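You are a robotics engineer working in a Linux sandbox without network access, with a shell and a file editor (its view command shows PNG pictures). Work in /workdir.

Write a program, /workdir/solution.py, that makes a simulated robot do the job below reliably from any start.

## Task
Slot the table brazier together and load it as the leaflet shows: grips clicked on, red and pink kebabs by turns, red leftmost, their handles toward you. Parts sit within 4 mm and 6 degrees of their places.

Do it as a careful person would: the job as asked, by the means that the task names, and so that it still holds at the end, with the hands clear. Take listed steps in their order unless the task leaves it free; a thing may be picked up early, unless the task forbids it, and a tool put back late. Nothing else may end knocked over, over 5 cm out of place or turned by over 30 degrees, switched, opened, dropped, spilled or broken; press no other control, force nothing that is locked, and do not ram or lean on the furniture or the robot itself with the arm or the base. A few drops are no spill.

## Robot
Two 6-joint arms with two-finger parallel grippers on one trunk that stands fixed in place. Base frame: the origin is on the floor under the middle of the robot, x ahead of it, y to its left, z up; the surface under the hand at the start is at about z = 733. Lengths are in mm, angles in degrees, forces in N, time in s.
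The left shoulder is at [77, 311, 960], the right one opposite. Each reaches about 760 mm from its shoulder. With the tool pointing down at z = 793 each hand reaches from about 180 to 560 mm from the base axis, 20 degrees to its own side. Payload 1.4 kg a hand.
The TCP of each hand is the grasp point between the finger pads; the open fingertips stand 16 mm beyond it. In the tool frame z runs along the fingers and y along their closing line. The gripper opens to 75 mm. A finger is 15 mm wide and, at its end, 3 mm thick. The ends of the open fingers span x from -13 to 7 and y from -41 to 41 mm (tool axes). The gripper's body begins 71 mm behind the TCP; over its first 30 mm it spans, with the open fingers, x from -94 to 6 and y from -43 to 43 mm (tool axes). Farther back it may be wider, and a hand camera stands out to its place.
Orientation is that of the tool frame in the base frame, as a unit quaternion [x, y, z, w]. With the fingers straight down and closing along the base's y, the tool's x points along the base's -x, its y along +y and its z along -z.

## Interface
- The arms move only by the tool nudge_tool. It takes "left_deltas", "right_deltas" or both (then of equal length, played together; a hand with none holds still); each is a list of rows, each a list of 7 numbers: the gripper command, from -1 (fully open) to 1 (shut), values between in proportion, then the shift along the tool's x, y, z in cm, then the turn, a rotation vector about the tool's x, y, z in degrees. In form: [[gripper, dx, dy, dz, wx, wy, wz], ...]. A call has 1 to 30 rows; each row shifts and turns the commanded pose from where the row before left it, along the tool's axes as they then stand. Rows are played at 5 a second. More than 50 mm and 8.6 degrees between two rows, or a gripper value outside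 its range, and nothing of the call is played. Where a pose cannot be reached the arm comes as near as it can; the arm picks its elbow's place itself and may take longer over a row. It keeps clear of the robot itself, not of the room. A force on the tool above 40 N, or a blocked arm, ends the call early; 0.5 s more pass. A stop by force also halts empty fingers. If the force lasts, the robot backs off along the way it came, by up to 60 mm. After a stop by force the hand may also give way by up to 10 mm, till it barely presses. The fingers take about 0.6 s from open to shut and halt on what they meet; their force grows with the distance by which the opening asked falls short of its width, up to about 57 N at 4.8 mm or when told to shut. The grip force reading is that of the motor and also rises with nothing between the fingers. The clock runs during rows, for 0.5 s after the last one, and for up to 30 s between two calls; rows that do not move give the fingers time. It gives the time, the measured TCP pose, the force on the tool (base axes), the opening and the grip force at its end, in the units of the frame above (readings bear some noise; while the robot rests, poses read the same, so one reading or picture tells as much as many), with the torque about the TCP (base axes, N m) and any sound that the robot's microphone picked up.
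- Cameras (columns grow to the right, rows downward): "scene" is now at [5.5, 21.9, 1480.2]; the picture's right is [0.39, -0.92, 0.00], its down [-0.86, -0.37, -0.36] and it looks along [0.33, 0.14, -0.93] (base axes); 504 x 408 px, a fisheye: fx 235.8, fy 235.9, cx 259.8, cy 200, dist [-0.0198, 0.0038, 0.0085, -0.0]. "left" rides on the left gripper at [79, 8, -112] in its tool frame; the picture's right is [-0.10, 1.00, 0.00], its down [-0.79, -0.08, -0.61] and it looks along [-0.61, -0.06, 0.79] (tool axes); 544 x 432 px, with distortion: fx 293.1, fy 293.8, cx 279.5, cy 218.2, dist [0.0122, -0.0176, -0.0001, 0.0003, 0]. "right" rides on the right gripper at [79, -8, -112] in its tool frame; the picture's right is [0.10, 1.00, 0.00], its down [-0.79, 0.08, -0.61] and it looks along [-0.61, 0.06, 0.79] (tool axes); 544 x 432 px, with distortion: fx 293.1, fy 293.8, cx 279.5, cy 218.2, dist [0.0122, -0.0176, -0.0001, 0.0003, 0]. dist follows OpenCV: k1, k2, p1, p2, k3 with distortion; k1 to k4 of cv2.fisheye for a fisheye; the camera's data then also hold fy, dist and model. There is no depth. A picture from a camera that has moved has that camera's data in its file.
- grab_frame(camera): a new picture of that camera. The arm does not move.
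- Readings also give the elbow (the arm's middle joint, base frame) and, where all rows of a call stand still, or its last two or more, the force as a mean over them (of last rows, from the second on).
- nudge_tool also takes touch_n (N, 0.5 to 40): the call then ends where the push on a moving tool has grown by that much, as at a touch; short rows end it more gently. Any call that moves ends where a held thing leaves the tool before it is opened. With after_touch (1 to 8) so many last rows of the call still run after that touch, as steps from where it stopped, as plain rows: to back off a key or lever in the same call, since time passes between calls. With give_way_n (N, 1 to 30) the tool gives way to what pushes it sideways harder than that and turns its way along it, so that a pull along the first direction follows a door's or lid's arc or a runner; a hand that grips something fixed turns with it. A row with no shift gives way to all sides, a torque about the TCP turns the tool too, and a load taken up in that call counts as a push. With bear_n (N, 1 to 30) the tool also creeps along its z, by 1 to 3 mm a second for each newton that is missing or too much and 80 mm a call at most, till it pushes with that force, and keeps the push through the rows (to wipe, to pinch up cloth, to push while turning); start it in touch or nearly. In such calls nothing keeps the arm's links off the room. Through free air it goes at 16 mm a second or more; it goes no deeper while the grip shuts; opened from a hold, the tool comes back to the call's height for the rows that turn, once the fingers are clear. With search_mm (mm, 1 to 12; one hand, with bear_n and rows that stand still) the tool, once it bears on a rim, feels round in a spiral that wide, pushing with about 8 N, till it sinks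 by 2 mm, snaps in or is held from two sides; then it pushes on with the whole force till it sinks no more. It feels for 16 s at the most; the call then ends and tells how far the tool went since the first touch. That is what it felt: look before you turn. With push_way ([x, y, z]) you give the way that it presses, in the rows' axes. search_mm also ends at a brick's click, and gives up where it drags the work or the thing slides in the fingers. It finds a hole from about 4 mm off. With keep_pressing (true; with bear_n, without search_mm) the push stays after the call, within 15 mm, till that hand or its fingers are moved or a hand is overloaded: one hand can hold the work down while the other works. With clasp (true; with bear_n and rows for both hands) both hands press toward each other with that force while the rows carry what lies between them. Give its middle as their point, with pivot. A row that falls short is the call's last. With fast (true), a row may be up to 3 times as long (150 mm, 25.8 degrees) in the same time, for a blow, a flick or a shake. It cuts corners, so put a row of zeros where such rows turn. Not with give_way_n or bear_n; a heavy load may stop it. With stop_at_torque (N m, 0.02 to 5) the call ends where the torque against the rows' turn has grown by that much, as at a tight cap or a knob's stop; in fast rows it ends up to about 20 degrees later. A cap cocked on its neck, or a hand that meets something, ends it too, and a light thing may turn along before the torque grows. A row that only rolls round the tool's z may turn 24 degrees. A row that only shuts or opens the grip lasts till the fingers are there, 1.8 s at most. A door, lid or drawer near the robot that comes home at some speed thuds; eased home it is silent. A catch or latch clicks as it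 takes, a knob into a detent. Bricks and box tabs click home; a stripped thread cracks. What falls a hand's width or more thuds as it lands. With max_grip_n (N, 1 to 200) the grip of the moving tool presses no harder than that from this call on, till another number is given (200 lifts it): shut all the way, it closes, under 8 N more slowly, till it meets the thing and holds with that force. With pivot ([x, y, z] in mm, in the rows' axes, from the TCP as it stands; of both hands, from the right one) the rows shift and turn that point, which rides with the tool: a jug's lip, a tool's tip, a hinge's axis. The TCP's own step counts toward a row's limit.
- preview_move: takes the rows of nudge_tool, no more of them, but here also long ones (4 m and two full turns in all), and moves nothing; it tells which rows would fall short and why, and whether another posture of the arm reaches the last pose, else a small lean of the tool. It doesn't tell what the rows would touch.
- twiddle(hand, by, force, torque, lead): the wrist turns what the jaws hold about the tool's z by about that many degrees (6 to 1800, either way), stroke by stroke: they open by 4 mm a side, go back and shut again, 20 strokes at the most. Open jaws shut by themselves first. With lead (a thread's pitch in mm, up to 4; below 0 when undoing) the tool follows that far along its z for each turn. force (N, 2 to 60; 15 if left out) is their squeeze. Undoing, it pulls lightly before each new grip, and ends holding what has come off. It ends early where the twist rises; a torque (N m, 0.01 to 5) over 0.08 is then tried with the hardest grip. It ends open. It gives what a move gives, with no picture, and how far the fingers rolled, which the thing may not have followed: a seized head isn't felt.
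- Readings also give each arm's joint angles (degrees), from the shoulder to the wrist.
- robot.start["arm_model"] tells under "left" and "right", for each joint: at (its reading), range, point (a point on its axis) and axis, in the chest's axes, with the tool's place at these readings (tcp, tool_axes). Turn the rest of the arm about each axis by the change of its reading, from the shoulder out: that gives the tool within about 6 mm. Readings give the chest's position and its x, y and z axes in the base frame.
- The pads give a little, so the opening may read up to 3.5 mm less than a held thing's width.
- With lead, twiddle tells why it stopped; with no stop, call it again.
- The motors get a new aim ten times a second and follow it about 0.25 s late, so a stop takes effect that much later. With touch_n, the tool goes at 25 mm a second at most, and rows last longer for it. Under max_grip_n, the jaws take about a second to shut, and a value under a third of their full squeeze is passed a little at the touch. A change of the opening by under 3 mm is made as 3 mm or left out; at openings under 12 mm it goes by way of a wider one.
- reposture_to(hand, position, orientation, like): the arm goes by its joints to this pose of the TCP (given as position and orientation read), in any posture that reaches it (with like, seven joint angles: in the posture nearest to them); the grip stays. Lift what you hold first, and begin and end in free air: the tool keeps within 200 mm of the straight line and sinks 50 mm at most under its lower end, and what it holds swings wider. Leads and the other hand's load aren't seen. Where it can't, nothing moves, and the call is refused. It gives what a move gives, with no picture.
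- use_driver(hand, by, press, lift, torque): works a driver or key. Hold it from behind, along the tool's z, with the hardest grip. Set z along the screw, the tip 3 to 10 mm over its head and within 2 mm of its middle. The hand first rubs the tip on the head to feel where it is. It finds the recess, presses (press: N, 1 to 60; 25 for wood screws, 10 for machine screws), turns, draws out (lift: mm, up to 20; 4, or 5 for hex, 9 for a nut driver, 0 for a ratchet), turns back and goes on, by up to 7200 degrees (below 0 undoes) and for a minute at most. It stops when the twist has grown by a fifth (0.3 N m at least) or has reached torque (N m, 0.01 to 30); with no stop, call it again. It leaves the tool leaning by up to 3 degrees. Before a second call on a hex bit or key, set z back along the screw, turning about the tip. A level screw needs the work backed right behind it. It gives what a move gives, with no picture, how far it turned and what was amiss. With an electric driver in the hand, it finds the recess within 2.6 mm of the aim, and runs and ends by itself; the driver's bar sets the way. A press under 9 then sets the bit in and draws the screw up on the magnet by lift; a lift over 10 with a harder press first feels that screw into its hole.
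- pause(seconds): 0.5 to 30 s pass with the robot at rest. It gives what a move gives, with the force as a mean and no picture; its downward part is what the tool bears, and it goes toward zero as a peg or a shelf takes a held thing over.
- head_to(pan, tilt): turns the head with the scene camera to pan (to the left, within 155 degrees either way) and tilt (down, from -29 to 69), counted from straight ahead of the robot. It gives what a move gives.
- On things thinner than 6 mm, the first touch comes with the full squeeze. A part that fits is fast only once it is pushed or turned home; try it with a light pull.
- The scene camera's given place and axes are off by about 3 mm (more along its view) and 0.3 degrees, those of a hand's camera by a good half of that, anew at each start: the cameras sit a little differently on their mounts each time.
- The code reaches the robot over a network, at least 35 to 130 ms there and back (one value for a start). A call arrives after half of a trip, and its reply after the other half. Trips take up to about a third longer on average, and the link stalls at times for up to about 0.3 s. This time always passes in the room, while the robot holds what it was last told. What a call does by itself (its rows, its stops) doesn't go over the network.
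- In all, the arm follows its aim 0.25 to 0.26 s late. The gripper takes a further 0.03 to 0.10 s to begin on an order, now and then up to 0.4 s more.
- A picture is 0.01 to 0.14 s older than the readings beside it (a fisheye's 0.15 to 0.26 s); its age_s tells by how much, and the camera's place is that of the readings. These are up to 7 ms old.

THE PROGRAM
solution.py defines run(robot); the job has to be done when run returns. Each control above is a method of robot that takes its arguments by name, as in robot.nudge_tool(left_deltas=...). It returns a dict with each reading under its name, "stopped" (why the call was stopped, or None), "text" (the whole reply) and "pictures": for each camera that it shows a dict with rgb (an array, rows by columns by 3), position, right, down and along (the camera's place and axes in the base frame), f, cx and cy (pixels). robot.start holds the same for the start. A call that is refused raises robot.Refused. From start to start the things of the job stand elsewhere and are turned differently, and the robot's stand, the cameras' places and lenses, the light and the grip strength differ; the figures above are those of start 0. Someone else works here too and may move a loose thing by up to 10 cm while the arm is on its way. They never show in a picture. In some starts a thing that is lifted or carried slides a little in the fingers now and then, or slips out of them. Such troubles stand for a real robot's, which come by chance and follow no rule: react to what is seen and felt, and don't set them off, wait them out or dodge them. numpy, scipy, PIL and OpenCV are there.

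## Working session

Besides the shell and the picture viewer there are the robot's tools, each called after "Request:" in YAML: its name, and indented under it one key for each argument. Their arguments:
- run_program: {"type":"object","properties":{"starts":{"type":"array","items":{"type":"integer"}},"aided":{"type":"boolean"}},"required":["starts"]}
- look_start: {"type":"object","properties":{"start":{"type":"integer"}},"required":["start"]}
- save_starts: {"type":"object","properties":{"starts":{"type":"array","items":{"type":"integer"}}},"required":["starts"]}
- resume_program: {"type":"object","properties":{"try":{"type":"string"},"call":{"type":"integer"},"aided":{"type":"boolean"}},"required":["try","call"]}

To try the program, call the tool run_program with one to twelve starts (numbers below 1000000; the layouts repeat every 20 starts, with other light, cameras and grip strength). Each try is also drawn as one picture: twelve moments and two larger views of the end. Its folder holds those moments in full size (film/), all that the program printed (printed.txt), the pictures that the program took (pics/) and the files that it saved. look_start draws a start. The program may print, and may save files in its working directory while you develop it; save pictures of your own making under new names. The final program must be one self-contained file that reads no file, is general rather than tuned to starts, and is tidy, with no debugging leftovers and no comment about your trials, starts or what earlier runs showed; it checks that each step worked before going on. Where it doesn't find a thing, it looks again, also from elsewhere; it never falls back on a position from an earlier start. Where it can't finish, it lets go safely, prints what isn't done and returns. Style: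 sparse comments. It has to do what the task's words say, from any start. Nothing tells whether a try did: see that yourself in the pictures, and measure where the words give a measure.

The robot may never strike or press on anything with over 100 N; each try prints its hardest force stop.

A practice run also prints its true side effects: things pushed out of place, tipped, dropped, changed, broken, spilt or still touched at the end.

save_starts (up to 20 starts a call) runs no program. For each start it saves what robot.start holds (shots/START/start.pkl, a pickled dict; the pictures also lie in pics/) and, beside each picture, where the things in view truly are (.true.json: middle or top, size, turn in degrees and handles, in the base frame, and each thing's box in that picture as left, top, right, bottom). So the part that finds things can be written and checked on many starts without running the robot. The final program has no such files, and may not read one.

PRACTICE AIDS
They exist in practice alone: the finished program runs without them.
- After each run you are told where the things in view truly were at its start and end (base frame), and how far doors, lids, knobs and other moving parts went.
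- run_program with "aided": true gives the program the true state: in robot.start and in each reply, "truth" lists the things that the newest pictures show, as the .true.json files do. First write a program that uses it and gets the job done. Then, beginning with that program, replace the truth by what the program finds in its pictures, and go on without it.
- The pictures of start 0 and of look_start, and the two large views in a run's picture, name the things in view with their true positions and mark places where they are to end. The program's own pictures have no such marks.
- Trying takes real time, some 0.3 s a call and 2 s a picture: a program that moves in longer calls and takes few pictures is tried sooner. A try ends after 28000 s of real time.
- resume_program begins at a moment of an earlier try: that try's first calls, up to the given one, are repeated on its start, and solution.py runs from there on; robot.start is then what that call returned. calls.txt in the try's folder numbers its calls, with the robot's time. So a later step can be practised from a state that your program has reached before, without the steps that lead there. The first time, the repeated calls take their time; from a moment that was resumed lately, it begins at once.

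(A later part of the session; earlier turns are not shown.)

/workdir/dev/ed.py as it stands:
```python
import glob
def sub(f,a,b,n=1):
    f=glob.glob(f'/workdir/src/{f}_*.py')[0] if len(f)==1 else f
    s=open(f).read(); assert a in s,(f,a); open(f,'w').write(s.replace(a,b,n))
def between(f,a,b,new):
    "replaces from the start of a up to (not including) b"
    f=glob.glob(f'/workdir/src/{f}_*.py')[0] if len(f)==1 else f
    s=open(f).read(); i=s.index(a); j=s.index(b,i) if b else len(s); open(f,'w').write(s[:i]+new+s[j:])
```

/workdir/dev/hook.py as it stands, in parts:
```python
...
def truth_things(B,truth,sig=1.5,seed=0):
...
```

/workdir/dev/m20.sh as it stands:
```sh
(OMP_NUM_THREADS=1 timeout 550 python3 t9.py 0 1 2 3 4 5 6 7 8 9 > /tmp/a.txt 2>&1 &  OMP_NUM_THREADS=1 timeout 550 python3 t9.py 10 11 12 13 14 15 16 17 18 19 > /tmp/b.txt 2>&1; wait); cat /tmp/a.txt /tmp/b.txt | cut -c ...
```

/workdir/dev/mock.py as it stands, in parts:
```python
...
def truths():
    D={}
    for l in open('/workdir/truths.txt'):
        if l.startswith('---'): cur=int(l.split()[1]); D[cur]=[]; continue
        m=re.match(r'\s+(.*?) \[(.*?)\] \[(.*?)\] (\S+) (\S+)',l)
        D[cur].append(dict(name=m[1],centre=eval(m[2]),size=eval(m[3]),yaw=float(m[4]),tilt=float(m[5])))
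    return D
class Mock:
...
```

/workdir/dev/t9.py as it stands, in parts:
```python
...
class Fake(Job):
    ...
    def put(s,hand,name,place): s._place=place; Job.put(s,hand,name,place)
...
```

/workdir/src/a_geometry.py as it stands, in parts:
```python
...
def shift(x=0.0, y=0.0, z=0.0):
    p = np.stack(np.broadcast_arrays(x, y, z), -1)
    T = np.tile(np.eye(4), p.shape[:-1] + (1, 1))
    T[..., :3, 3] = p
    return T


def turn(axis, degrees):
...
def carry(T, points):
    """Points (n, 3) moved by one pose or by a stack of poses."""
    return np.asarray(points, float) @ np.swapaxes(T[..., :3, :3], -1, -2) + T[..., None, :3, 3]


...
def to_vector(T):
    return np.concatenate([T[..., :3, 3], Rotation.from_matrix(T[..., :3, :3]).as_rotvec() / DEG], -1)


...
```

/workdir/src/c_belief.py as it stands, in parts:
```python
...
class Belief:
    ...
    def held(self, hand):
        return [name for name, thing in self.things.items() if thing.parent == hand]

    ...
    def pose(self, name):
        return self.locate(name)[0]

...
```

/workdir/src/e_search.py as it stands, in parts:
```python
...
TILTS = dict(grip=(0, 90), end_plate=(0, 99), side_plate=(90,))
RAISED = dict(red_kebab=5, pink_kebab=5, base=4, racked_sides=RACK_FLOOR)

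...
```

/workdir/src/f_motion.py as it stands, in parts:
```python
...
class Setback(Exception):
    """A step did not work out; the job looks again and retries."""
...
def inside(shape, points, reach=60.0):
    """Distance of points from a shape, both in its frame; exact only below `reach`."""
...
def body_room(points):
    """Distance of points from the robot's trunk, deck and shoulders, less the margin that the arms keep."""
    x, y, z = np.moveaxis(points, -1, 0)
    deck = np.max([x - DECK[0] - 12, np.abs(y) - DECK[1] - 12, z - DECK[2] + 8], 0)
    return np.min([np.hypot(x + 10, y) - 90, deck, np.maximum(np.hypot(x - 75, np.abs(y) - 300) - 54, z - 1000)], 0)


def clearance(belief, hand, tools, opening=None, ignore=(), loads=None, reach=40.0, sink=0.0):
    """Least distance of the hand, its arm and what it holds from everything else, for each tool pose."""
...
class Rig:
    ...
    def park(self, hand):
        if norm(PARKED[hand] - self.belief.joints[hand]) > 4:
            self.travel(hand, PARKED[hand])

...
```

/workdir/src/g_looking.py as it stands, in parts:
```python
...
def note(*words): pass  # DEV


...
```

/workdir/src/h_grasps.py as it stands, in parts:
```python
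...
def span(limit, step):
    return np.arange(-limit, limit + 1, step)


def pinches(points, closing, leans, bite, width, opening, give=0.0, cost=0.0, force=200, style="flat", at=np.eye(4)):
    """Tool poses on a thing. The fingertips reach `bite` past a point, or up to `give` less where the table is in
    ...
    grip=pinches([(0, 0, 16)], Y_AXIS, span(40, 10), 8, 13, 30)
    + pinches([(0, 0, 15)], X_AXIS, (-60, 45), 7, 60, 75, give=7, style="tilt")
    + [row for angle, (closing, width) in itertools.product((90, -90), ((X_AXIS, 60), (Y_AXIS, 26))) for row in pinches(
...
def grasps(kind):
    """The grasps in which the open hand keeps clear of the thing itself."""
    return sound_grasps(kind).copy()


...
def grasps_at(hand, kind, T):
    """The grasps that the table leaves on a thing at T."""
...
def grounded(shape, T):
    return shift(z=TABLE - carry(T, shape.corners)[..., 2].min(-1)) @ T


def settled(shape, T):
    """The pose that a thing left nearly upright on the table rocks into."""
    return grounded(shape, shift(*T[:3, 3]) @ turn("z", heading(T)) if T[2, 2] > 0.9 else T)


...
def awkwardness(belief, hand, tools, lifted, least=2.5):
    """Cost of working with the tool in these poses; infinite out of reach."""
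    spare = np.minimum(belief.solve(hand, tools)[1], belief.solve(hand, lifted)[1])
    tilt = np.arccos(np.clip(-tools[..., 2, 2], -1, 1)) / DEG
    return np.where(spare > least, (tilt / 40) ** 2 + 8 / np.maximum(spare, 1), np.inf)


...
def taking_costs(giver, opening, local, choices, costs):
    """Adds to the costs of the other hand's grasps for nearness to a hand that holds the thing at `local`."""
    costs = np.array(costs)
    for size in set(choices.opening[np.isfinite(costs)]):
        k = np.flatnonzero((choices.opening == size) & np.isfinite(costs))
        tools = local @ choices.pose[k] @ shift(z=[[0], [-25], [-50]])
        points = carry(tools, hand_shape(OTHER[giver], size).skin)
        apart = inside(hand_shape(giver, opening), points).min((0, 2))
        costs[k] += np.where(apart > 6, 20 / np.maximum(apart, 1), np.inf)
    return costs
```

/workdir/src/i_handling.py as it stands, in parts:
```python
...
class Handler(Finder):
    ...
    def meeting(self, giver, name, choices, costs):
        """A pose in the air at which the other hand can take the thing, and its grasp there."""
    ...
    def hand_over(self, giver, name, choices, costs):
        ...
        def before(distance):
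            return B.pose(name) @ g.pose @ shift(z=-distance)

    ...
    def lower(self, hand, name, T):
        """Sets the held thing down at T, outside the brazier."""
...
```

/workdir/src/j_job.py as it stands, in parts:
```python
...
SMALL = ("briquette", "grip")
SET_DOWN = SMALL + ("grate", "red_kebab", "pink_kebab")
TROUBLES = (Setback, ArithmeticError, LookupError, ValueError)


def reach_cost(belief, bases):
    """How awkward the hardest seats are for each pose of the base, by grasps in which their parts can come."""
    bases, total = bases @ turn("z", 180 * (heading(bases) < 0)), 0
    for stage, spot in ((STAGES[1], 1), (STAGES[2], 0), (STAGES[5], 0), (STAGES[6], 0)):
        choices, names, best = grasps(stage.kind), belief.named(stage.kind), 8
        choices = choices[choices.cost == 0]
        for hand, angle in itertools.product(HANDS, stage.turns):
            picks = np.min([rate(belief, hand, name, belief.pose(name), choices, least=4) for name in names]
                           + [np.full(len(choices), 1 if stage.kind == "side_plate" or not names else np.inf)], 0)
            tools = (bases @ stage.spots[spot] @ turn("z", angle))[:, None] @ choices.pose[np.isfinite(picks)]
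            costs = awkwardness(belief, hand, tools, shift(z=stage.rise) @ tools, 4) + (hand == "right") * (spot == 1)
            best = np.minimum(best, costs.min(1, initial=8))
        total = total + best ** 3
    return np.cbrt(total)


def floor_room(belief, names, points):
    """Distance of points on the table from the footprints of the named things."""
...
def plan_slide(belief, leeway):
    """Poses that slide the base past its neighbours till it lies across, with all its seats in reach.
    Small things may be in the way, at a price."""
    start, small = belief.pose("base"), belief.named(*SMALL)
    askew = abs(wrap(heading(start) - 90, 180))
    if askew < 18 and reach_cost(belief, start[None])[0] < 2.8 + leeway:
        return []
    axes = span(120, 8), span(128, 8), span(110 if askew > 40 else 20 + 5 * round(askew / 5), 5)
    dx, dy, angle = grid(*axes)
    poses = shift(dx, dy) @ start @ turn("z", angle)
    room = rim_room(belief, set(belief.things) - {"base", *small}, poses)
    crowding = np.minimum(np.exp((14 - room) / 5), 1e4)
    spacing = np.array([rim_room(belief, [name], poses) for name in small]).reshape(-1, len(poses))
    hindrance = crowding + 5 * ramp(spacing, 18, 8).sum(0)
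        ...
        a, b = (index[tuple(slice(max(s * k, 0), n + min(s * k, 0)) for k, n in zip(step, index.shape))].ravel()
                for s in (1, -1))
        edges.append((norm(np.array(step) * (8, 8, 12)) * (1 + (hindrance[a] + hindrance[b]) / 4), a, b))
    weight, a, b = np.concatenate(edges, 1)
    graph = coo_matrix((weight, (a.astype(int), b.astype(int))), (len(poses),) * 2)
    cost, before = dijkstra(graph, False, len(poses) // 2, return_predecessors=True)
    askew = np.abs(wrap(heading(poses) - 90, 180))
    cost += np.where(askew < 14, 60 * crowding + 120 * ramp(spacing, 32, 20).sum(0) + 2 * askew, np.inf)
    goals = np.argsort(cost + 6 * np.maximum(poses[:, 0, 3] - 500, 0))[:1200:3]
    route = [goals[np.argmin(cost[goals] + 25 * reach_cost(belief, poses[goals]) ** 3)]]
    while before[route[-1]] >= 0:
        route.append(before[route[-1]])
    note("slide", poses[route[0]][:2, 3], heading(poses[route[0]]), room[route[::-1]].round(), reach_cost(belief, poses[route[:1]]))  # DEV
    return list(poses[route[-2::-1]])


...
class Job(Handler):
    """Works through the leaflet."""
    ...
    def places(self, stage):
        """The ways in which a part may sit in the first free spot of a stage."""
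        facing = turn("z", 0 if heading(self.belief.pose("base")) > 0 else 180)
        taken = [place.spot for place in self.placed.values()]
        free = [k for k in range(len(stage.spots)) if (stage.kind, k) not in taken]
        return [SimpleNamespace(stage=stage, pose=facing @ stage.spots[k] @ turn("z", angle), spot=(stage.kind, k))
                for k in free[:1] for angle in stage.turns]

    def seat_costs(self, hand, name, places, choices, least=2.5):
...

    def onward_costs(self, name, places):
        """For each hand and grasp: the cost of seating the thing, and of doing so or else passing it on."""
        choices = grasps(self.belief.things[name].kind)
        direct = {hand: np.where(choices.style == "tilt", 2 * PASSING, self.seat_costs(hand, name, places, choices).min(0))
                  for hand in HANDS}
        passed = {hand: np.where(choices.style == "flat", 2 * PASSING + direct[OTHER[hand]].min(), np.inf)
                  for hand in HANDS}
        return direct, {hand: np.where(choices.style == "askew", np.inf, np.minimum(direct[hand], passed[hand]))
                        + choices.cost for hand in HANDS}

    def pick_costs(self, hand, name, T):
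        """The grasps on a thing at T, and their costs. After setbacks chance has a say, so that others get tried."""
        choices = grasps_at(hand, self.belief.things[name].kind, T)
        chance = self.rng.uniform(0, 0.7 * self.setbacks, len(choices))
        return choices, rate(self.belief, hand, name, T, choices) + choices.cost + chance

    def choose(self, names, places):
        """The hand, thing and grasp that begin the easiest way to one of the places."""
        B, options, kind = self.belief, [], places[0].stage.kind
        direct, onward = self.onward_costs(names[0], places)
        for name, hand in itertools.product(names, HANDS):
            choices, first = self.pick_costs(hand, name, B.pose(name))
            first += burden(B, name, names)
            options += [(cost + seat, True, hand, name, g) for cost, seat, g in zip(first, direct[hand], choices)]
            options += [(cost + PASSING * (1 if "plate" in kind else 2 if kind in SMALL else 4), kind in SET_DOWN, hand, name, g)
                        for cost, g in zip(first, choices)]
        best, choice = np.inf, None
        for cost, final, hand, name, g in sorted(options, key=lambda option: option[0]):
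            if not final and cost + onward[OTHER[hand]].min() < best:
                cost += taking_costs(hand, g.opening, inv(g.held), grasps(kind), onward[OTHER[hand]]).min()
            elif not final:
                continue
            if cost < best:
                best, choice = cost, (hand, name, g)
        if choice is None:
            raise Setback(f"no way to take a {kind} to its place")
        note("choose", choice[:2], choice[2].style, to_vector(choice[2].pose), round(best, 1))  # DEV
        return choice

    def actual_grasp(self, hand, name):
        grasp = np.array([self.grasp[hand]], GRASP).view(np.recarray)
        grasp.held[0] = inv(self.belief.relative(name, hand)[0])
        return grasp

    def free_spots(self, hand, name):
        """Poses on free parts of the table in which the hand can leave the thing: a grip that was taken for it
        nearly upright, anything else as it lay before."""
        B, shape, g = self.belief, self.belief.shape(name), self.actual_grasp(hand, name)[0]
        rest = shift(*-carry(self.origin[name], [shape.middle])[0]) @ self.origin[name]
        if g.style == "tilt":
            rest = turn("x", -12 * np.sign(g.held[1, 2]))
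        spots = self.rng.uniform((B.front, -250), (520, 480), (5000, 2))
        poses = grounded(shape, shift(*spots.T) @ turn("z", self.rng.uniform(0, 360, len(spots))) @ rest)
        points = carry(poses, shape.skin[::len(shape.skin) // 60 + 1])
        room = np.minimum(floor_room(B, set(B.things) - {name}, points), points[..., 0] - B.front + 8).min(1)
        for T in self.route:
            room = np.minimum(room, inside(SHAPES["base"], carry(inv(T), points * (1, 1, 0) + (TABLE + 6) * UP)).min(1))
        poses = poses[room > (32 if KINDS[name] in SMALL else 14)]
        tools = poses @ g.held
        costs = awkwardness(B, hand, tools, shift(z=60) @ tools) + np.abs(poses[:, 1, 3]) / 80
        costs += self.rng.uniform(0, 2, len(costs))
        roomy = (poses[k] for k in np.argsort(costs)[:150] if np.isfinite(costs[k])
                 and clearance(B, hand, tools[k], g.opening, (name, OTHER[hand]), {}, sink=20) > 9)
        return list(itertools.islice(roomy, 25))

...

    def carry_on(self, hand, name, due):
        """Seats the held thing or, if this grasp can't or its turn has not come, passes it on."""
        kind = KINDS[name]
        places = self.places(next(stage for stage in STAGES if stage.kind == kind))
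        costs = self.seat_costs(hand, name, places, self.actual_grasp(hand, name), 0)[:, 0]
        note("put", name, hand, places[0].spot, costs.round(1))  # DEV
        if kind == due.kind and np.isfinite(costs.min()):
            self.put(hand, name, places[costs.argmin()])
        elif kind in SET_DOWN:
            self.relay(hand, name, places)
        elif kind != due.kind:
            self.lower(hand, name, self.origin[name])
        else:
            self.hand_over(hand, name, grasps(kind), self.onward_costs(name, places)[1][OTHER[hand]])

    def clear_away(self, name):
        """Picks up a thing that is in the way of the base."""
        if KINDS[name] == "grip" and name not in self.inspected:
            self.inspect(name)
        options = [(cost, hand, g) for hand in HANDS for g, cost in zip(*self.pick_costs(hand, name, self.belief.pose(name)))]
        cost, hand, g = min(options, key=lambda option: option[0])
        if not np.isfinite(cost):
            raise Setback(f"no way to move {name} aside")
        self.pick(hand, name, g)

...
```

```bash
cd /workdir/dev && python3 - <<'E'
from ed import *
sub('j','25 * reach_cost(belief, poses[goals]) ** 3)]]','20 * np.maximum(reach_cost(belief, poses[goals]), 2) ** 3)]]')
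sub('j','''    goals = np.argsort(cost + 6 * np.maximum(poses[:, 0, 3] - 500, 0))[:1200:3]''','''    cost += 5 * np.maximum(np.abs(poses[:, 0, 3] - 485) - 20, 0)
    goals = np.argsort(cost)[:600]''')
sub('j','if askew < 18 and reach_cost','if askew < 15.5 and reach_cost')
sub('j','''        spots = self.rng.uniform((B.front, -250), (520, 480), (5000, 2))''','''        spots = self.rng.uniform((B.front, -300), (560, 480), (12000, 2))''')
sub('j','''        roomy = (poses[k] for k in np.argsort(costs)[:150]''','''        roomy = (poses[k] for k in np.argsort(costs)[:250]''')
sub('j','''        return list(itertools.islice(roomy, 25))''','''        return list(itertools.islice(roomy, 40))''')
E
bash m20.sh
```

```text
0 [494.  94.] 2 L_L0 LR1 L0 L1 L0 L0 L1 R_R_L0 R_R_R1 L0 R1 R2 R0 R1 R2  calls 304 pics 97 27s
1 [464.2 -74.3] 0 R_R_R_R_L0 LR1 L0 L1 L0 R0 R1 L0 R1 R0 R1 R2 R0 R1 R2  calls 306 pics 91 24s
2 [454.  22.] -1 L0 LR1 L0 L1 L0 L0 R1 R_L0 R_R_R_L_L_R_R1 R0 R1 R2 R0 R1 R2  calls 328 pics 107 33s
3 [513.  92.] 5 L0 LR1 L0 L1 L0 L0 L1 R_R_L0 R_R_R1 R0 R1 R2 R0 R1 R2  calls 297 pics 95 22s
4 [465. 123.] -1 L0 LR1 L0 L1 L0 L0 L1 R_R_L0 R_L_R1 L0 L1 R2 L0 R1 R2  calls 314 pics 95 27s
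5 [483.  -2.] -1 L0 LR1 L0 L1 L0 L0 R1 R_L_L0 R_R_R1 R0 R1 R2 R0 R1 R2  calls 315 pics 95 24s
6 [488.  82.] -1 L0 LR1 L0 L1 L0 L0 L1 R_R_L0 R_R_R1 L0 R1 R2 R0 R1 R2  calls 306 pics 95 27s
7 [501.6 161.6] 12 L_L_L0 L1 L0 L1 L0 L0 L1 L_R_L0 R_R_L1 L0 R1 R2 R0 R1 R2  calls 351 pics 95 27s
8 [519.  -0.] 12 L0 LR1 L0 L1 L0 L0 L1 R_L0 R_R1 R0 R1 R2 R0 R1 R2  calls 284 pics 87 17s
9 [500.6  54.6] 12 R_L_R_L0 LR1 L0 L1 L0 L0 L_L1 R_L_L0 R_L_R1 R0 R1 R2 R0 R1 R2  calls 380 pics 107 38s
10 [439. 113.] -3 L0 L1 L0 L1 L0 L0 L1 R_L0 R_R_R1 L0 R1 R2 R_R0 R1 R2  calls 299 pics 91 30s
11 [504.3 100.6] 5 L_L_L0 LR1 L0 L1 L0 L0 L1 L0 R_R1 L0 R1 R2 R0 R1 R2  calls 300 pics 89 25s
12 [465.3   7.5] -4 L_L0 LR1 L0 L1 L_L0 L0 R1 R_L_L0 R_L_R1 R0 R1 R2 R0 R1 R2  calls 338 pics 101 31s
13 [493.  84.] -1 L0 LR1 L0 L1 L0 L0 L1 L0 R_R_R1 L0 R1 R2 R0 R1 R2  calls 267 pics 87 19s
14 [507. 110.] 2 L0 L1 L0 L1 L0 L0 L1 L0 R_R_R1 L0 R1 R2 R0 R1 R2  calls 266 pics 83 18s
15 [499.9  59.2] 13 L_L_L_L0 LR1 L0 L1 L0 L0 L1 R_L0 R_L_R1 R0 R1 R2 R0 R1 R2  calls 350 pics 97 25s
16 [507.7  65.6] 11 L_LR0 LR1 L0 L1 L0 L0 L1 L0 R1 R0 R1 R2 R0 R1 R2  calls 268 pics 85 14s
17 [491.  90.] 4 LRL0 LR1 L0 L1 L0 L0 R_L1 L_L0 L_R1 L0 R1 R2 R0 R1 R2  calls 323 pics 99 28s
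18 [507.  -14.8] -11 L_R_R_L0 LR1 L0 LR1 L0 R0 R1 R_L0 R_L_R1 R0 R1 R2 R0 R1 R2  calls 343 pics 105 34s
19 [512.   65.8] 12 L_L0 LR1 L0 L1 L0 L0 L1 R_L0 R_L_R1 R0 R1 R2 R0 R1 R2  calls 306 pics 93 22s
```

```bash
cd /workdir/dev && OMP_NUM_THREADS=1 timeout 300 python3 t9.py -v 2 2>&1 | grep -A1 -E "grip" | grep -E "choose|relay" | cut -c1-200; grep -A14 "^--- 2 " ../truths.txt | grep -E "grip"
```

```text
>> choose ('right', 'grip2') flat [  0.   0.  24.   0. 180.   0.] 12.3
>> relay [276.9  23.1 732.8   0.2  -0.4 105.6] [1.1 0.6 1.4 0.6 1.4 0.6 1.3 1.4 0.7 0.6 0.6 0.6 1.3 0.6 0.6 0.9 2.  0.6 1.4 0.8 1.9 2.  0.6 0.6 0.6 0.6 1.4 2.1 0.6 2.4 0.6 1.4 0.6 1.4 2.4 0.8 0.6 0.7 
>> choose ('left', 'grip2') flat [  1.4   0.   23.9 179.3   0.  -15.7] 0.6
>> choose ('right', 'grip1') lying [   3.3   12.3   13.   -15.7 -119.3  119.3] 25.8
>> relay [250.5 -74.4 739.3  63.1  78.3  77.8] [42.4 42.4 42.5 42.5 42.4 42.8 42.4 42.4 42.8 42.4 42.4 42.8 42.4 42.4 42.4 42.4 42.5 42.4 42.5 42.4 42.4 42.4 42.4 42.4 42.4 42.5 42.4 42.4 42.4 42.4 42
>> choose ('right', 'grip1') lying [   0.    11.3   13.     0.   127.3 -127.3] 24.4
>> relay [218.7 -74.7 739.5  66.   73.8  72.9] [42.4 42.4 42.4 42.5 42.4 42.4 42.4 42.4 42.4 42.4 42.4 42.4 42.4 42.4 42.4 42.4 42.4 42.7 42.4 42.4 42.4 42.4 42.4 42.4 42.4 42.4 42.4 42.4 42.5 42.4 42
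>> choose ('right', 'grip1') lying [   0.    11.1   13.     0.   127.3 -127.3] 24.4
>> relay [231.3  67.4 739.5  69.   70.2  69.2] [42.4 42.4 42.4 42.4 42.4 42.4 42.5 42.4 42.4 42.4 42.4 42.4 42.4 42.5 42.5 42.4 42.4 42.5 42.5 42.5 42.4 42.5 42.4 42.4 42.4 42.4 42.4 42.4 42.4 42.4 42
>> choose ('left', 'grip1') lying [ 0.  11.3 13.  90.   0.   0. ] 24.4
>> relay [257.4  79.8 739.7  52.4  91.3  89.6] [42.4 42.4 42.4 42.4 42.4 42.4 42.9 42.4 42.4 42.4 42.4 42.4 42.4 42.4 42.4 42.4 42.5 42.4 42.4 42.4 42.6 42.4 42.4 42.4 42.5 42.5 42.4 42.5 42.4 42.4 42
>> choose ('left', 'grip1') lying [ 0.  11.3 13.  90.   0.   0. ] 24.4
>> relay [ 279.8   13.6  739.5   23.5 -115.4 -115. ] [42.4 42.4 42.4 42.4 15.9 42.4 42.4 42.4 42.5 42.4 42.4 42.4 42.5 42.4 42.4 42.4 42.4 42.4 42.4 42.4 42.4 42.4 42.4 42.5 42.5 42.4 42.4 42.4 42.4 4
>> choose ('right', 'grip1') tilt [  0.   12.1  22.   90.7  90.7 -52.4] 15.9
>> relay [267.9 108.7 733.9   4.4  15.5 147.3] [30.9  4.3 30.2 30.9 31.9 30.7 30.4 31.5  3.7 30.5 32.2 30.4 30.3 32.5 31.3 30.3 32.1 30.5 31.5 32.8 30.2  2.9  inf  1.5  2.5  inf 31.2  inf 31.1  2.9  i
>> choose ('right', 'grip1') flat [ -1.4   0.   23.9   0.  170.    0. ] 1.5
>> choose ('right', 'red_kebab3') flat [-138.     0.    10.6    0.   164.     0. ] 2.4
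```

```bash
cd /workdir/dev && python3 - <<'E'
from ed import *
between('j','    def free_spots(','    def carry_on(','''    def free_spots(self, hand, name, worth=lambda poses: 0):
        """Poses on free parts of the table in which the hand can leave the thing, the best first: a grip that was
        taken for it nearly upright, anything else as it lay before."""
        B, shape, g = self.belief, self.belief.shape(name), self.actual_grasp(hand, name)[0]
        rest = shift(*-carry(self.origin[name], [shape.middle])[0]) @ self.origin[name]
        if g.style == "tilt":
            rest = turn("x", -12 * np.sign(g.held[1, 2]))
        x, y, angle = self.rng.uniform((B.front, -300, 0), (560, 480, 360), (20000, 3)).T
        poses = grounded(shape, shift(x, y) @ turn("z", angle) @ rest)
        points = carry(poses, shape.skin[::len(shape.skin) // 60 + 1])
        room = np.minimum(floor_room(B, set(B.things) - {name}, points), points[..., 0] - B.front + 8).min(1)
        for T in self.route:
            room = np.minimum(room, inside(SHAPES["base"], carry(inv(T), points * (1, 1, 0) + (TABLE + 6) * UP)).min(1))
        poses = poses[room > (32 if KINDS[name] in SMALL else 14)]
        costs = awkwardness(B, hand, poses @ g.held, shift(z=60) @ poses @ g.held)
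        poses, costs = poses[np.isfinite(costs)][:900], costs[np.isfinite(costs)][:900]
        if not len(poses):
            return []
        costs += worth(poses) + np.abs(poses[:, 1, 3]) / 150 + self.rng.uniform(0, 1, len(costs))
        roomy = (T for T in poses[np.argsort(costs)[:250]]
                 if clearance(B, hand, T @ g.held, g.opening, (name, OTHER[hand]), {}, sink=20) > 9)
        return list(itertools.islice(roomy, 30))

    def relay(self, hand, name, places):
        """Sets the thing down where either hand can take it anew and reach its place."""
        B, shape = self.belief, self.belief.shape(name)
        direct = {h: np.minimum(costs, 30) for h, costs in self.onward_costs(name, places)[0].items()}

        def worth(poses):
            rests, best = np.array([settled(shape, T) for T in poses]), 99
            for h in HANDS:
                choices = grasps_at(h, KINDS[name], rests[0])
                usable = np.isfinite(choices.cost)
                tools = rests[:, None] @ choices.pose[usable]
                costs = awkwardness(B, h, tools, shift(z=50) @ tools) + (choices.cost + direct[h])[usable]
                best = np.minimum(best, costs.min(1))
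            return best

        spots = self.free_spots(hand, name, worth)
        costs = [min((self.pick_costs(h, name, settled(shape, T))[1] + direct[h]).min() for h in HANDS) for T in spots]
        if not np.isfinite(costs).any():
            raise Setback(f"no spot to leave {name} for another grasp")
        note("relay", to_vector(spots[np.argmin(costs)]), np.round(costs[:8], 1), min(costs))  # DEV
        self.lower(hand, name, spots[np.argmin(costs + np.arange(len(costs)) / 20)])

''')
sub('h','''    return np.where(spare > least, (tilt / 40) ** 2''','''    clear = body_room(carry(tools, [(86, 0, -119)]))[..., 0] > 12
    return np.where(clear & (spare > least), (tilt / 40) ** 2''')
E
bash m20.sh
```

```text
0 [494.  94.] 2 L_L0 LR1 L0 L1 L0 L0 L1 R_R_L0 R_R_R1 L0 R1 R2 R0 R1 R2  calls 309 pics 97 25s
1 [464.2 -74.3] 0 R_R_R_R_L0 LR1 L0 L1 L0 L0 R1 L0 R1 R0 R1 R2 R0 R1 R2  calls 311 pics 91 24s
2 [454.  22.] -1 L0 LR1 L0 L1 L0 L0 R1 R_L0 R_R_R_R_R_L_L_R1 R0 R1 R2 R0 R1 R2  calls 355 pics 111 33s
3 [513.  92.] 5 L0 LR1 L0 L1 L0 L0 L1 R_L_L0 R_L_R1 R0 R1 R2 R0 R1 R2  calls 301 pics 95 21s
4 [465. 123.] -1 L0 LR1 L0 L1 L0 L0 L1 R_L_L0 R_L_L1 L0 L1 R2 L0 R1 R2  calls 301 pics 95 25s
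5 [483.  -2.] -1 L0 LR1 L0 L1 L0 L0 R1 R_R_L_L0 R_L_R1 R0 R1 R2 R0 R1 R2  calls 345 pics 99 25s
6 [488.  82.] -1 L0 LR1 L0 L1 L0 L0 L1 R_L_L0 R_R_R1 L0 R1 R2 R0 R1 R2  calls 308 pics 95 24s
7 [501.6 161.6] 12 L_L_L0 L1 L0 L1 L0 L0 L1 L_R_L0 R_R_L1 L0 R1 R2 R0 R1 R2  calls 353 pics 95 26s
8 [519.  -0.] 12 L0 LR1 L0 L1 L0 L0 L1 R_L0 R_R1 R0 R1 R2 R0 R1 R2  calls 283 pics 87 17s
9 [500.6  54.6] 12 R_L_R_L0 LR1 L0 L1 L0 L0 L_L1 R_L_L0 R_L_R1 R0 R1 R2 R0 R1 R2  calls 379 pics 107 36s
10 [439. 113.] -3 L0 L1 L0 L1 L0 L0 L1 R_L0 R_R_R1 L0 R1 R2 R_L0 R1 R2  calls 291 pics 91 24s
11 [503.7 102.4] 5 L_L_L0 LR1 L0 L1 L0 L0 L1 L0 R_R1 L0 R1 R2 R0 R1 R2  calls 294 pics 89 24s
12 [465.3   7.5] -4 L_L0 LR1 L0 L1 L_L0 L0 R1 R_R_R_L0 R_L_R1 R0 R1 R2 R0 R1 R2  calls 362 pics 105 31s
13 [493.  84.] -1 L0 LR1 L0 L1 L0 L0 L1 L0 R_L_R1 L0 R1 R2 R0 R1 R2  calls 271 pics 87 19s
14 [507. 110.] 2 L0 L1 L0 L1 L0 L0 L1 L0 R_L_R1 L0 R1 R2 R0 R1 R2  calls 276 pics 83 18s
15 [499.9  59.2] 13 L_L_L_L0 LR1 L0 L1 L0 L0 L1 R_L0 R_L_R1 R0 R1 R2 R0 R1 R2  calls 333 pics 97 25s
16 [507.7  65.6] 11 L_LR0 LR1 L0 L1 L0 L0 L1 L0 R1 R0 R1 R2 R0 R1 R2  calls 268 pics 85 14s
17 [491.  90.] 4 LRL0 LR1 L0 L1 L0 L0 R_L1 L_L0 L_R1 L0 R1 R2 R0 R1 R2  calls 324 pics 99 25s
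18 [506.7 -12.3] -11 L_R_R_L0 LR1 L0 LR1 L0 R0 R1 R_L0 R_L_R1 R0 R1 R2 R0 R1 R2  calls 339 pics 105 33s
19 [512.   65.8] 12 L_L0 LR1 L0 L1 L0 L0 L1 R_L0 R_L_R1 R0 R1 R2 R0 R1 R2  calls 314 pics 93 21s
```

```bash
cd /workdir/dev && python3 - <<'E'
from ed import *
between('h','''    + pinches([(0, 0, 15)], X_AXIS''','''    red_kebab=''','''    + [row for at in shift(z=13) @ turn("x", [90, -90]) for row in
       pinches([(0, 0, 0)], X_AXIS, span(30, 10), 6, 60, 75, 5, style="ends", at=at)
       + pinches([(0, 0, 0)], Y_AXIS, span(15, 15), 6, 26, 42, 5, style="width", at=at)],
''')
between('j','    def onward_costs(','    def pick_costs(','''    def onward_costs(self, name, places):
        """For each hand and grasp: the cost of seating the thing, and of doing so or else passing it on."""
        choices = grasps(self.belief.things[name].kind)
        direct = {hand: self.seat_costs(hand, name, places, choices).min(0) for hand in HANDS}
        passed = {hand: np.where(choices.style == "flat", 2 * PASSING + direct[OTHER[hand]].min(), np.inf)
                  for hand in HANDS}
        return direct, {hand: np.where(choices.style == "askew", np.inf, np.minimum(direct[hand], passed[hand]))
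                        + choices.cost for hand in HANDS}

''')
sub('j','''            options += [(cost + PASSING * (1 if "plate" in kind else 2 if kind in SMALL else 4), kind in SET_DOWN, hand, name, g)
                        for cost, g in zip(first, choices)]''','''            options += [(cost + PASSING * (1 if by_air(kind, g) else 4), not by_air(kind, g), hand, name, g)
                        for cost, g in zip(first, choices)]''')
sub('j','''SET_DOWN = SMALL + ("grate", "red_kebab", "pink_kebab")
''','')
sub('j','''def reach_cost(''','''def by_air(kind, g):
    """Whether a thing held in this grasp goes straight to the other hand, rather than by way of the table."""
    return "plate" in kind or g.style == "ends"


def reach_cost(''')
between('j','''        """Poses on free parts of the table in which the hand can leave''','''        x, y, angle = self.rng''','''        """Poses on free parts of the table in which the hand can leave the thing, the best first."""
        B, shape, g = self.belief, self.belief.shape(name), self.actual_grasp(hand, name)[0]
        rest = (np.eye(4) if g.style == "flat" else self.origin[name] - shift(*self.origin[name][:3, 3]) + np.eye(4))
        rest = rest @ shift(*-shape.middle)
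''')
sub('j','''        direct = {h: np.minimum(costs, 30) for h, costs in self.onward_costs(name, places)[0].items()}
''','''        direct, onward = self.onward_costs(name, places)
        ends = grasps(KINDS[name]).style == "ends"
        direct = {h: np.minimum(np.where(ends, PASSING + onward[OTHER[h]].min(), direct[h]), 40) for h in HANDS}
''')
between('j','''        if kind == due.kind and np.isfinite''','''    def clear_away(''','''        if kind != due.kind and "plate" in kind:
            self.lower(hand, name, self.origin[name])
        elif kind == due.kind and np.isfinite(costs.min()):
            self.put(hand, name, places[costs.argmin()])
        elif kind == due.kind and by_air(kind, self.grasp[hand]):
            self.hand_over(hand, name, grasps(kind), self.onward_costs(name, places)[1][OTHER[hand]])
        else:
            self.relay(hand, name, places)

''')
sub('j','''        rest = (np.eye(4) if g.style == "flat" else self.origin[name] - shift(*self.origin[name][:3, 3]) + np.eye(4))
        rest = rest @ shift(*-shape.middle)
''','''        rest = np.eye(4) if g.style == "flat" else self.origin[name]
        rest = shift(*-carry(rest, [shape.middle])[0]) @ rest
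''')
E
bash m20.sh
```

```text
0 [494.  94.] 2 L_L0 LR1 L0 L1 L0 L0 L1 RL0 RL1 L0 R1 R2 R0 R1 R2  calls 281 pics 89 17s
1 [467.  -57.2] 10 R_R_R_R_L0 LR1 L0 L1 L0 L0 R1 R0 LR1 R0 R1 R2 R0 R1 R2  calls 330 pics 95 26s
2 [454.  22.] -1 L0 LR1 L0 L1 L0 L0 R1 RL0 R1 R0 R1 R2 R0 R1 R2  calls 253 pics 83 13s
3 [513.  92.] 5 L0 LR1 L0 L1 L0 L0 L1 RL0 R !!Setback('no way to pass grip2 over') calls 167 pics 50 11s
4 [465. 123.] -1 L0 LR1 L0 L1 L0 L0 L1 R_RL0 R_L !!Setback('no way to pass grip1 over') calls 201 pics 58 18s
5 [483.  -2.] -1 L0 LR1 L0 L1 L0 L0 R1 RL0 RL_R1 R0 R1 R2 R0 R1 R2  calls 302 pics 91 16s
6 [488.  82.] -1 L0 LR1 L0 L1 L0 L0 L1 RL0 RL1 L0 R1 R2 R0 R1 R2  calls 272 pics 87 14s
7 [501.6 161.6] 12 L_L_L0 L1 L0 L1 L0 L0 L1 R !!Setback('no way to pass grip2 over') calls 174 pics 41 13s
8 [519.  -0.] 12 L0 LR1 L0 L1 L0 L0 L1 RL0 LR1 R0 R1 R2 R0 R1 R2  calls 285 pics 87 13s
9 [500.6  54.6] 12 R_L_R_L0 LR1 L0 L1 L0 L0 L_L1 RL0 R !!Setback('no way to pass grip2 over') calls 234 pics 62 26s
10 [439. 113.] -3 L0 L1 L0 L1 L0 L0 L1 R !!Setback('no way to pass grip2 over') calls 135 pics 37 10s
11 [503.7 102.4] 5 L_L_L0 LR1 L0 L1 L0 L0 L1 L0 LR1 L0 R1 R2 R0 R1 R2  calls 297 pics 89 23s
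12 [465.3   7.5] -4 L_L0 LR1 L0 L1 L_L0 L0 R1 RL0 R_LR1 R0 R1 R2 R0 R1 R2  calls 319 pics 97 23s
13 [493.  84.] -1 L0 LR1 L0 L1 L0 L0 L1 L0 R_LR1 L0 R1 R2 R0 R1 R2  calls 274 pics 87 17s
14 [507. 110.] 2 L0 L1 L0 L1 L0 L0 L1 L0 R !!Setback('no way to pass grip2 over') calls 148 pics 42 11s
15 [499.9  59.2] 13 L_L_L_L0 LR1 L0 L1 L0 L0 L1 RL0 R1 R0 R1 R2 R0 R1 R2  calls 316 pics 89 17s
16 [507.7  65.6] 11 L_LR0 LR1 L0 L1 L0 L0 L1 L0 R1 R0 R1 R2 R0 R1 R2  calls 268 pics 85 14s
17 [491.  90.] 4 LRL0 LR1 L0 L1 L0 L0 R_L1 R !!Setback('no way to pass grip2 over') calls 172 pics 53 17s
18 [506.7 -12.3] -11 L_R_R_L0 LR1 L0 LR1 L0 R0 R1 RL0 R1 R0 R1 R2 R0 R1 R2  calls 315 pics 97 29s
19 [512.   65.8] 12 L_L0 LR1 L0 L1 L0 L0 L1 R !!Setback('no way to pass grip2 over') calls 154 pics 43 11s
```

```bash
cd /workdir/dev && cat > t28.py <<'E'
from mock import *
from j_job import *
D=truths(); R=Job(Mock(19)); B=R.belief; truth_things(B,D[19]); G=grasps('grip'); flat=np.where(G.style=='flat',G.cost,np.inf)
for h in HANDS: R.park(h)
giver='right'
for g in G[G.style=='ends'][:14]:
    B.put('grip1','grip',inv(g.held),[.1]*6,giver); R.grasp[giver]=g; B.opening[giver]=60
    c=taking_costs(giver,g.opening,inv(g.held),G,flat)
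    try: T,t=R.meeting(giver,'grip1',G,flat); r=(T[:3,2],(T@inv(g.held)@t.pose)[:3,2])
    except Setback as e: r=e
    print('top in tool',inv(g.held)[:3,2],c[:18].round(0),r)
E
python3 t28.py | cut -c1-220
```

```text
top in tool [ 0.9  0.  -0.5] [inf  3.  3. inf inf inf inf inf inf inf  3.  3. inf inf inf inf inf inf] (array([ 0. ,  0.6, -0.8]), array([ 0.4, -0.4, -0.8]))
top in tool [ 0.9  0.  -0.3] [ 2.  1.  1.  2. inf inf inf inf inf  2.  1.  1.  2. inf inf inf inf inf] (array([ 0.2,  0.5, -0.8]), array([ 0.9, -0.3, -0.3]))
top in tool [ 1.   0.  -0.2] [ 2.  1.  1.  1.  2. inf inf inf inf  2.  1.  1.  1.  2. inf inf inf inf] (array([-0.3,  0.7, -0.6]), array([ 0.6, -0.2, -0.8]))
top in tool [ 1.  0. -0.] [ 1.  1.  1.  1.  2.  2. inf inf inf  1.  1.  1.  1.  2.  2. inf inf inf] (array([-0.1,  0.6, -0.8]), array([ 0.8, -0.4, -0.4]))
top in tool [1.  0.  0.2] [ 1.  1.  1.  1.  2.  2. inf inf inf  1.  1.  1.  1.  2.  2. inf inf inf] (array([-0.2,  0.8, -0.5]), array([ 0.7, -0.4, -0.6]))
top in tool [0.9 0.  0.3] [ 1.  1.  1.  1.  2.  2.  3. inf inf  1.  1.  1.  1.  2.  2.  3. inf inf] (array([ 0.1,  0.7, -0.7]), array([ 0.5, -0.8, -0.2]))
top in tool [0.9 0.  0.5] [ 1.  1.  1.  1.  1.  2.  2. inf inf  1.  1.  1.  1.  1.  2.  2. inf inf] (array([ 0. ,  0.8, -0.6]), array([ 0.7, -0.7, -0.2]))
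top in tool [-0.9  0.   0.5] [ 2.  1.  1.  2. inf inf inf inf inf  2.  1.  1.  2. inf inf inf inf inf] (array([ 0.3,  0.9, -0.3]), array([ 0.2, -0.7, -0.7]))
top in tool [-0.9  0.   0.3] [ 3.  2.  2.  2. inf inf inf inf inf  3.  2.  2.  2. inf inf inf inf inf] (array([ 0.1,  0.8, -0.6]), array([ 0.4, -0.8, -0.5]))
top in tool [-1.   0.   0.2] [inf  3.  2. inf inf inf inf inf inf inf  3.  2. inf inf inf inf inf inf] no way to pass grip1 over
top in tool [-1.  0. -0.] [inf inf inf inf inf inf inf inf inf inf inf inf inf inf inf inf inf inf] no way to pass grip1 over
top in tool [-1.   0.  -0.2] [inf inf inf inf inf inf inf inf inf inf inf inf inf inf inf inf inf inf] no way to pass grip1 over
top in tool [-0.9  0.  -0.3] [inf inf inf inf inf inf inf inf inf inf inf inf inf inf inf inf inf inf] no way to pass grip1 over
top in tool [-0.9  0.  -0.5] [inf inf inf inf inf inf inf inf inf inf inf inf inf inf inf inf inf inf] no way to pass grip1 over
```

```bash
cd /workdir/dev && python3 - <<'E'
from ed import *
sub('h','for at in shift(z=13) @ turn("x", [90, -90]) for row in','for at in turn("x", [90, -90]) for row in')
sub('h','style="ends", at=at)','style="ends", at=shift(z=10) @ at)')
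sub('h','style="width", at=at)','style="width", at=shift(z=13) @ at)')
sub('h','np.where(apart > 6, 20 / np.maximum(apart, 1), np.inf)','np.where(apart > 7.5, 30 / np.maximum(apart, 1), np.inf)')
between('j','''        ends = grasps(KINDS[name]).style''','''        def worth(''','''        for h, (k, g) in itertools.product(HANDS, enumerate(grasps(KINDS[name]))):
            if by_air(KINDS[name], g):
                direct[h][k] = PASSING + taking_costs(h, g.opening, inv(g.held), grasps(KINDS[name]), onward[OTHER[h]]).min()
            direct[h][k] = min(direct[h][k], 40)

''')
E
python3 t28.py | cut -c1-200 | tail -7; bash m20.sh
```

```text
top in tool [-0.9  0.   0.5] [ 3.  2.  2.  2.  3. inf inf inf inf  3.  2.  2.  2.  3. inf inf inf inf] (array([ 0.1,  0.8, -0.6]), array([ 0.2, -0.9, -0.4]))
top in tool [-0.9  0.   0.3] [ 3.  2.  2.  4. inf inf inf inf inf  3.  2.  2.  4. inf inf inf inf inf] (array([ 0.2,  0.9, -0.4]), array([ 0. , -0.7, -0.7]))
top in tool [-1.   0.   0.2] [inf  3.  3. inf inf inf inf inf inf inf  3.  3. inf inf inf inf inf inf] (array([ 0.1,  0.8, -0.6]), array([ 0.5, -0.7, -0.5]))
top in tool [-1.  0. -0.] [inf inf inf inf inf inf inf inf inf inf inf inf inf inf inf inf inf inf] no way to pass grip1 over
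top in tool [-1.   0.  -0.2] [inf inf inf inf inf inf inf inf inf inf inf inf inf inf inf inf inf inf] no way to pass grip1 over
top in tool [-0.9  0.  -0.3] [inf inf inf inf inf inf inf inf inf inf inf inf inf inf inf inf inf inf] no way to pass grip1 over
top in tool [-0.9  0.  -0.5] [inf inf inf inf inf inf inf inf inf inf inf inf inf inf inf inf inf inf] no way to pass grip1 over
0 [494.  94.] 2 L_L0 LR1 L0 L1 L0 L0 L1 RL0 RL1 L0 R1 R2 R0 R1 R2  calls 291 pics 89 17s
1 [466.6 -73.5] 0 R_R_R_R_L0 LR1 L0 R1 L0 L0 R1 R0 LR1 R0 R1 R2 R0 R1 R2  calls 311 pics 95 26s
2 [454.  22.] -1 L0 LR1 L0 L1 L0 L0 R1 RL0 R1 R0 R1 R2 R0 R1 R2  calls 253 pics 83 13s
3 [513.  92.] 5 L0 LR1 L0 L1 L0 L0 L1 RL0 RL_R1 R0 R1 R2 R0 R1 R2  calls 283 pics 91 15s
4 [465. 123.] -1 L0 LR1 L0 L1 L0 L0 L1 R_RL0 R_RL1 L0 L1 R2 L0 R1 R2  calls 299 pics 95 22s
5 [483.  -2.] -1 L0 LR1 L0 L1 L0 L0 R1 RL0 RL_R1 R0 R1 R2 R0 R1 R2  calls 302 pics 91 16s
6 [488.  82.] -1 L0 LR1 L0 L1 L0 L0 L1 RL0 RL1 L0 R1 R2 R0 R1 R2  calls 272 pics 87 15s
7 [501.6 161.6] 12 L_L_L0 L1 L0 L1 L0 L0 L1 R !!Setback('no way to pass grip2 over') calls 174 pics 41 14s
8 [519.  -0.] 12 L0 LR1 L0 L1 L0 L0 L1 RL0 LR1 R0 R1 R2 R0 R1 R2  calls 285 pics 87 14s
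9 [500.6  54.6] 12 R_L_R_L0 LR1 L0 L1 L0 L0 L_L1 RL0 RL_R1 R0 R1 R2 R0 R1 R2  calls 346 pics 103 27s
10 [439. 113.] -3 L0 L1 L0 L1 L0 L0 L1 RL0 RL1 L0 R1 R2 R_L0 R1 R2  calls 274 pics 87 16s
11 [503.7 102.4] 5 L_L_L0 LR1 L0 L1 L0 L0 L1 L0 LR1 L0 R1 R2 R0 R1 R2  calls 292 pics 89 23s
12 [465.3   7.5] -4 L_L0 LR1 L0 L1 L_L0 L0 R1 RL0 R_LR1 R0 R1 R2 R0 R1 R2  calls 319 pics 97 24s
13 [493.  84.] -1 L0 LR1 L0 L1 L0 L0 L1 L0 R_LR1 L0 R1 R2 R0 R1 R2  calls 274 pics 87 17s
14 [507. 110.] 2 L0 L1 L0 L1 L0 L0 L1 L0 RL1 L0 R1 R2 R0 R1 R2  calls 255 pics 79 13s
15 [499.9  59.2] 13 L_L_L_L0 LR1 L0 L1 L0 L0 L1 RL0 R1 R0 R1 R2 R0 R1 R2  calls 316 pics 89 17s
16 [507.7  65.6] 11 L_LR0 LR1 L0 L1 L0 L0 L1 L0 R1 R0 R1 R2 R0 R1 R2  calls 268 pics 85 14s
17 [491.  90.] 4 LRL0 LR1 L0 L1 L0 L0 R_L1 RL0 R !!Setback('no way to pass grip1 over') calls 198 pics 62 18s
18 [506.7 -12.3] -11 L_R_R_L0 LR1 L0 LR1 L0 R0 R1 RL0 R1 R0 R1 R2 R0 R1 R2  calls 315 pics 97 26s
19 [512.   65.8] 12 L_L0 LR1 L0 L1 L0 L0 L1 RL0 R1 R0 R1 R2 R0 R1 R2  calls 261 pics 85 13s
```

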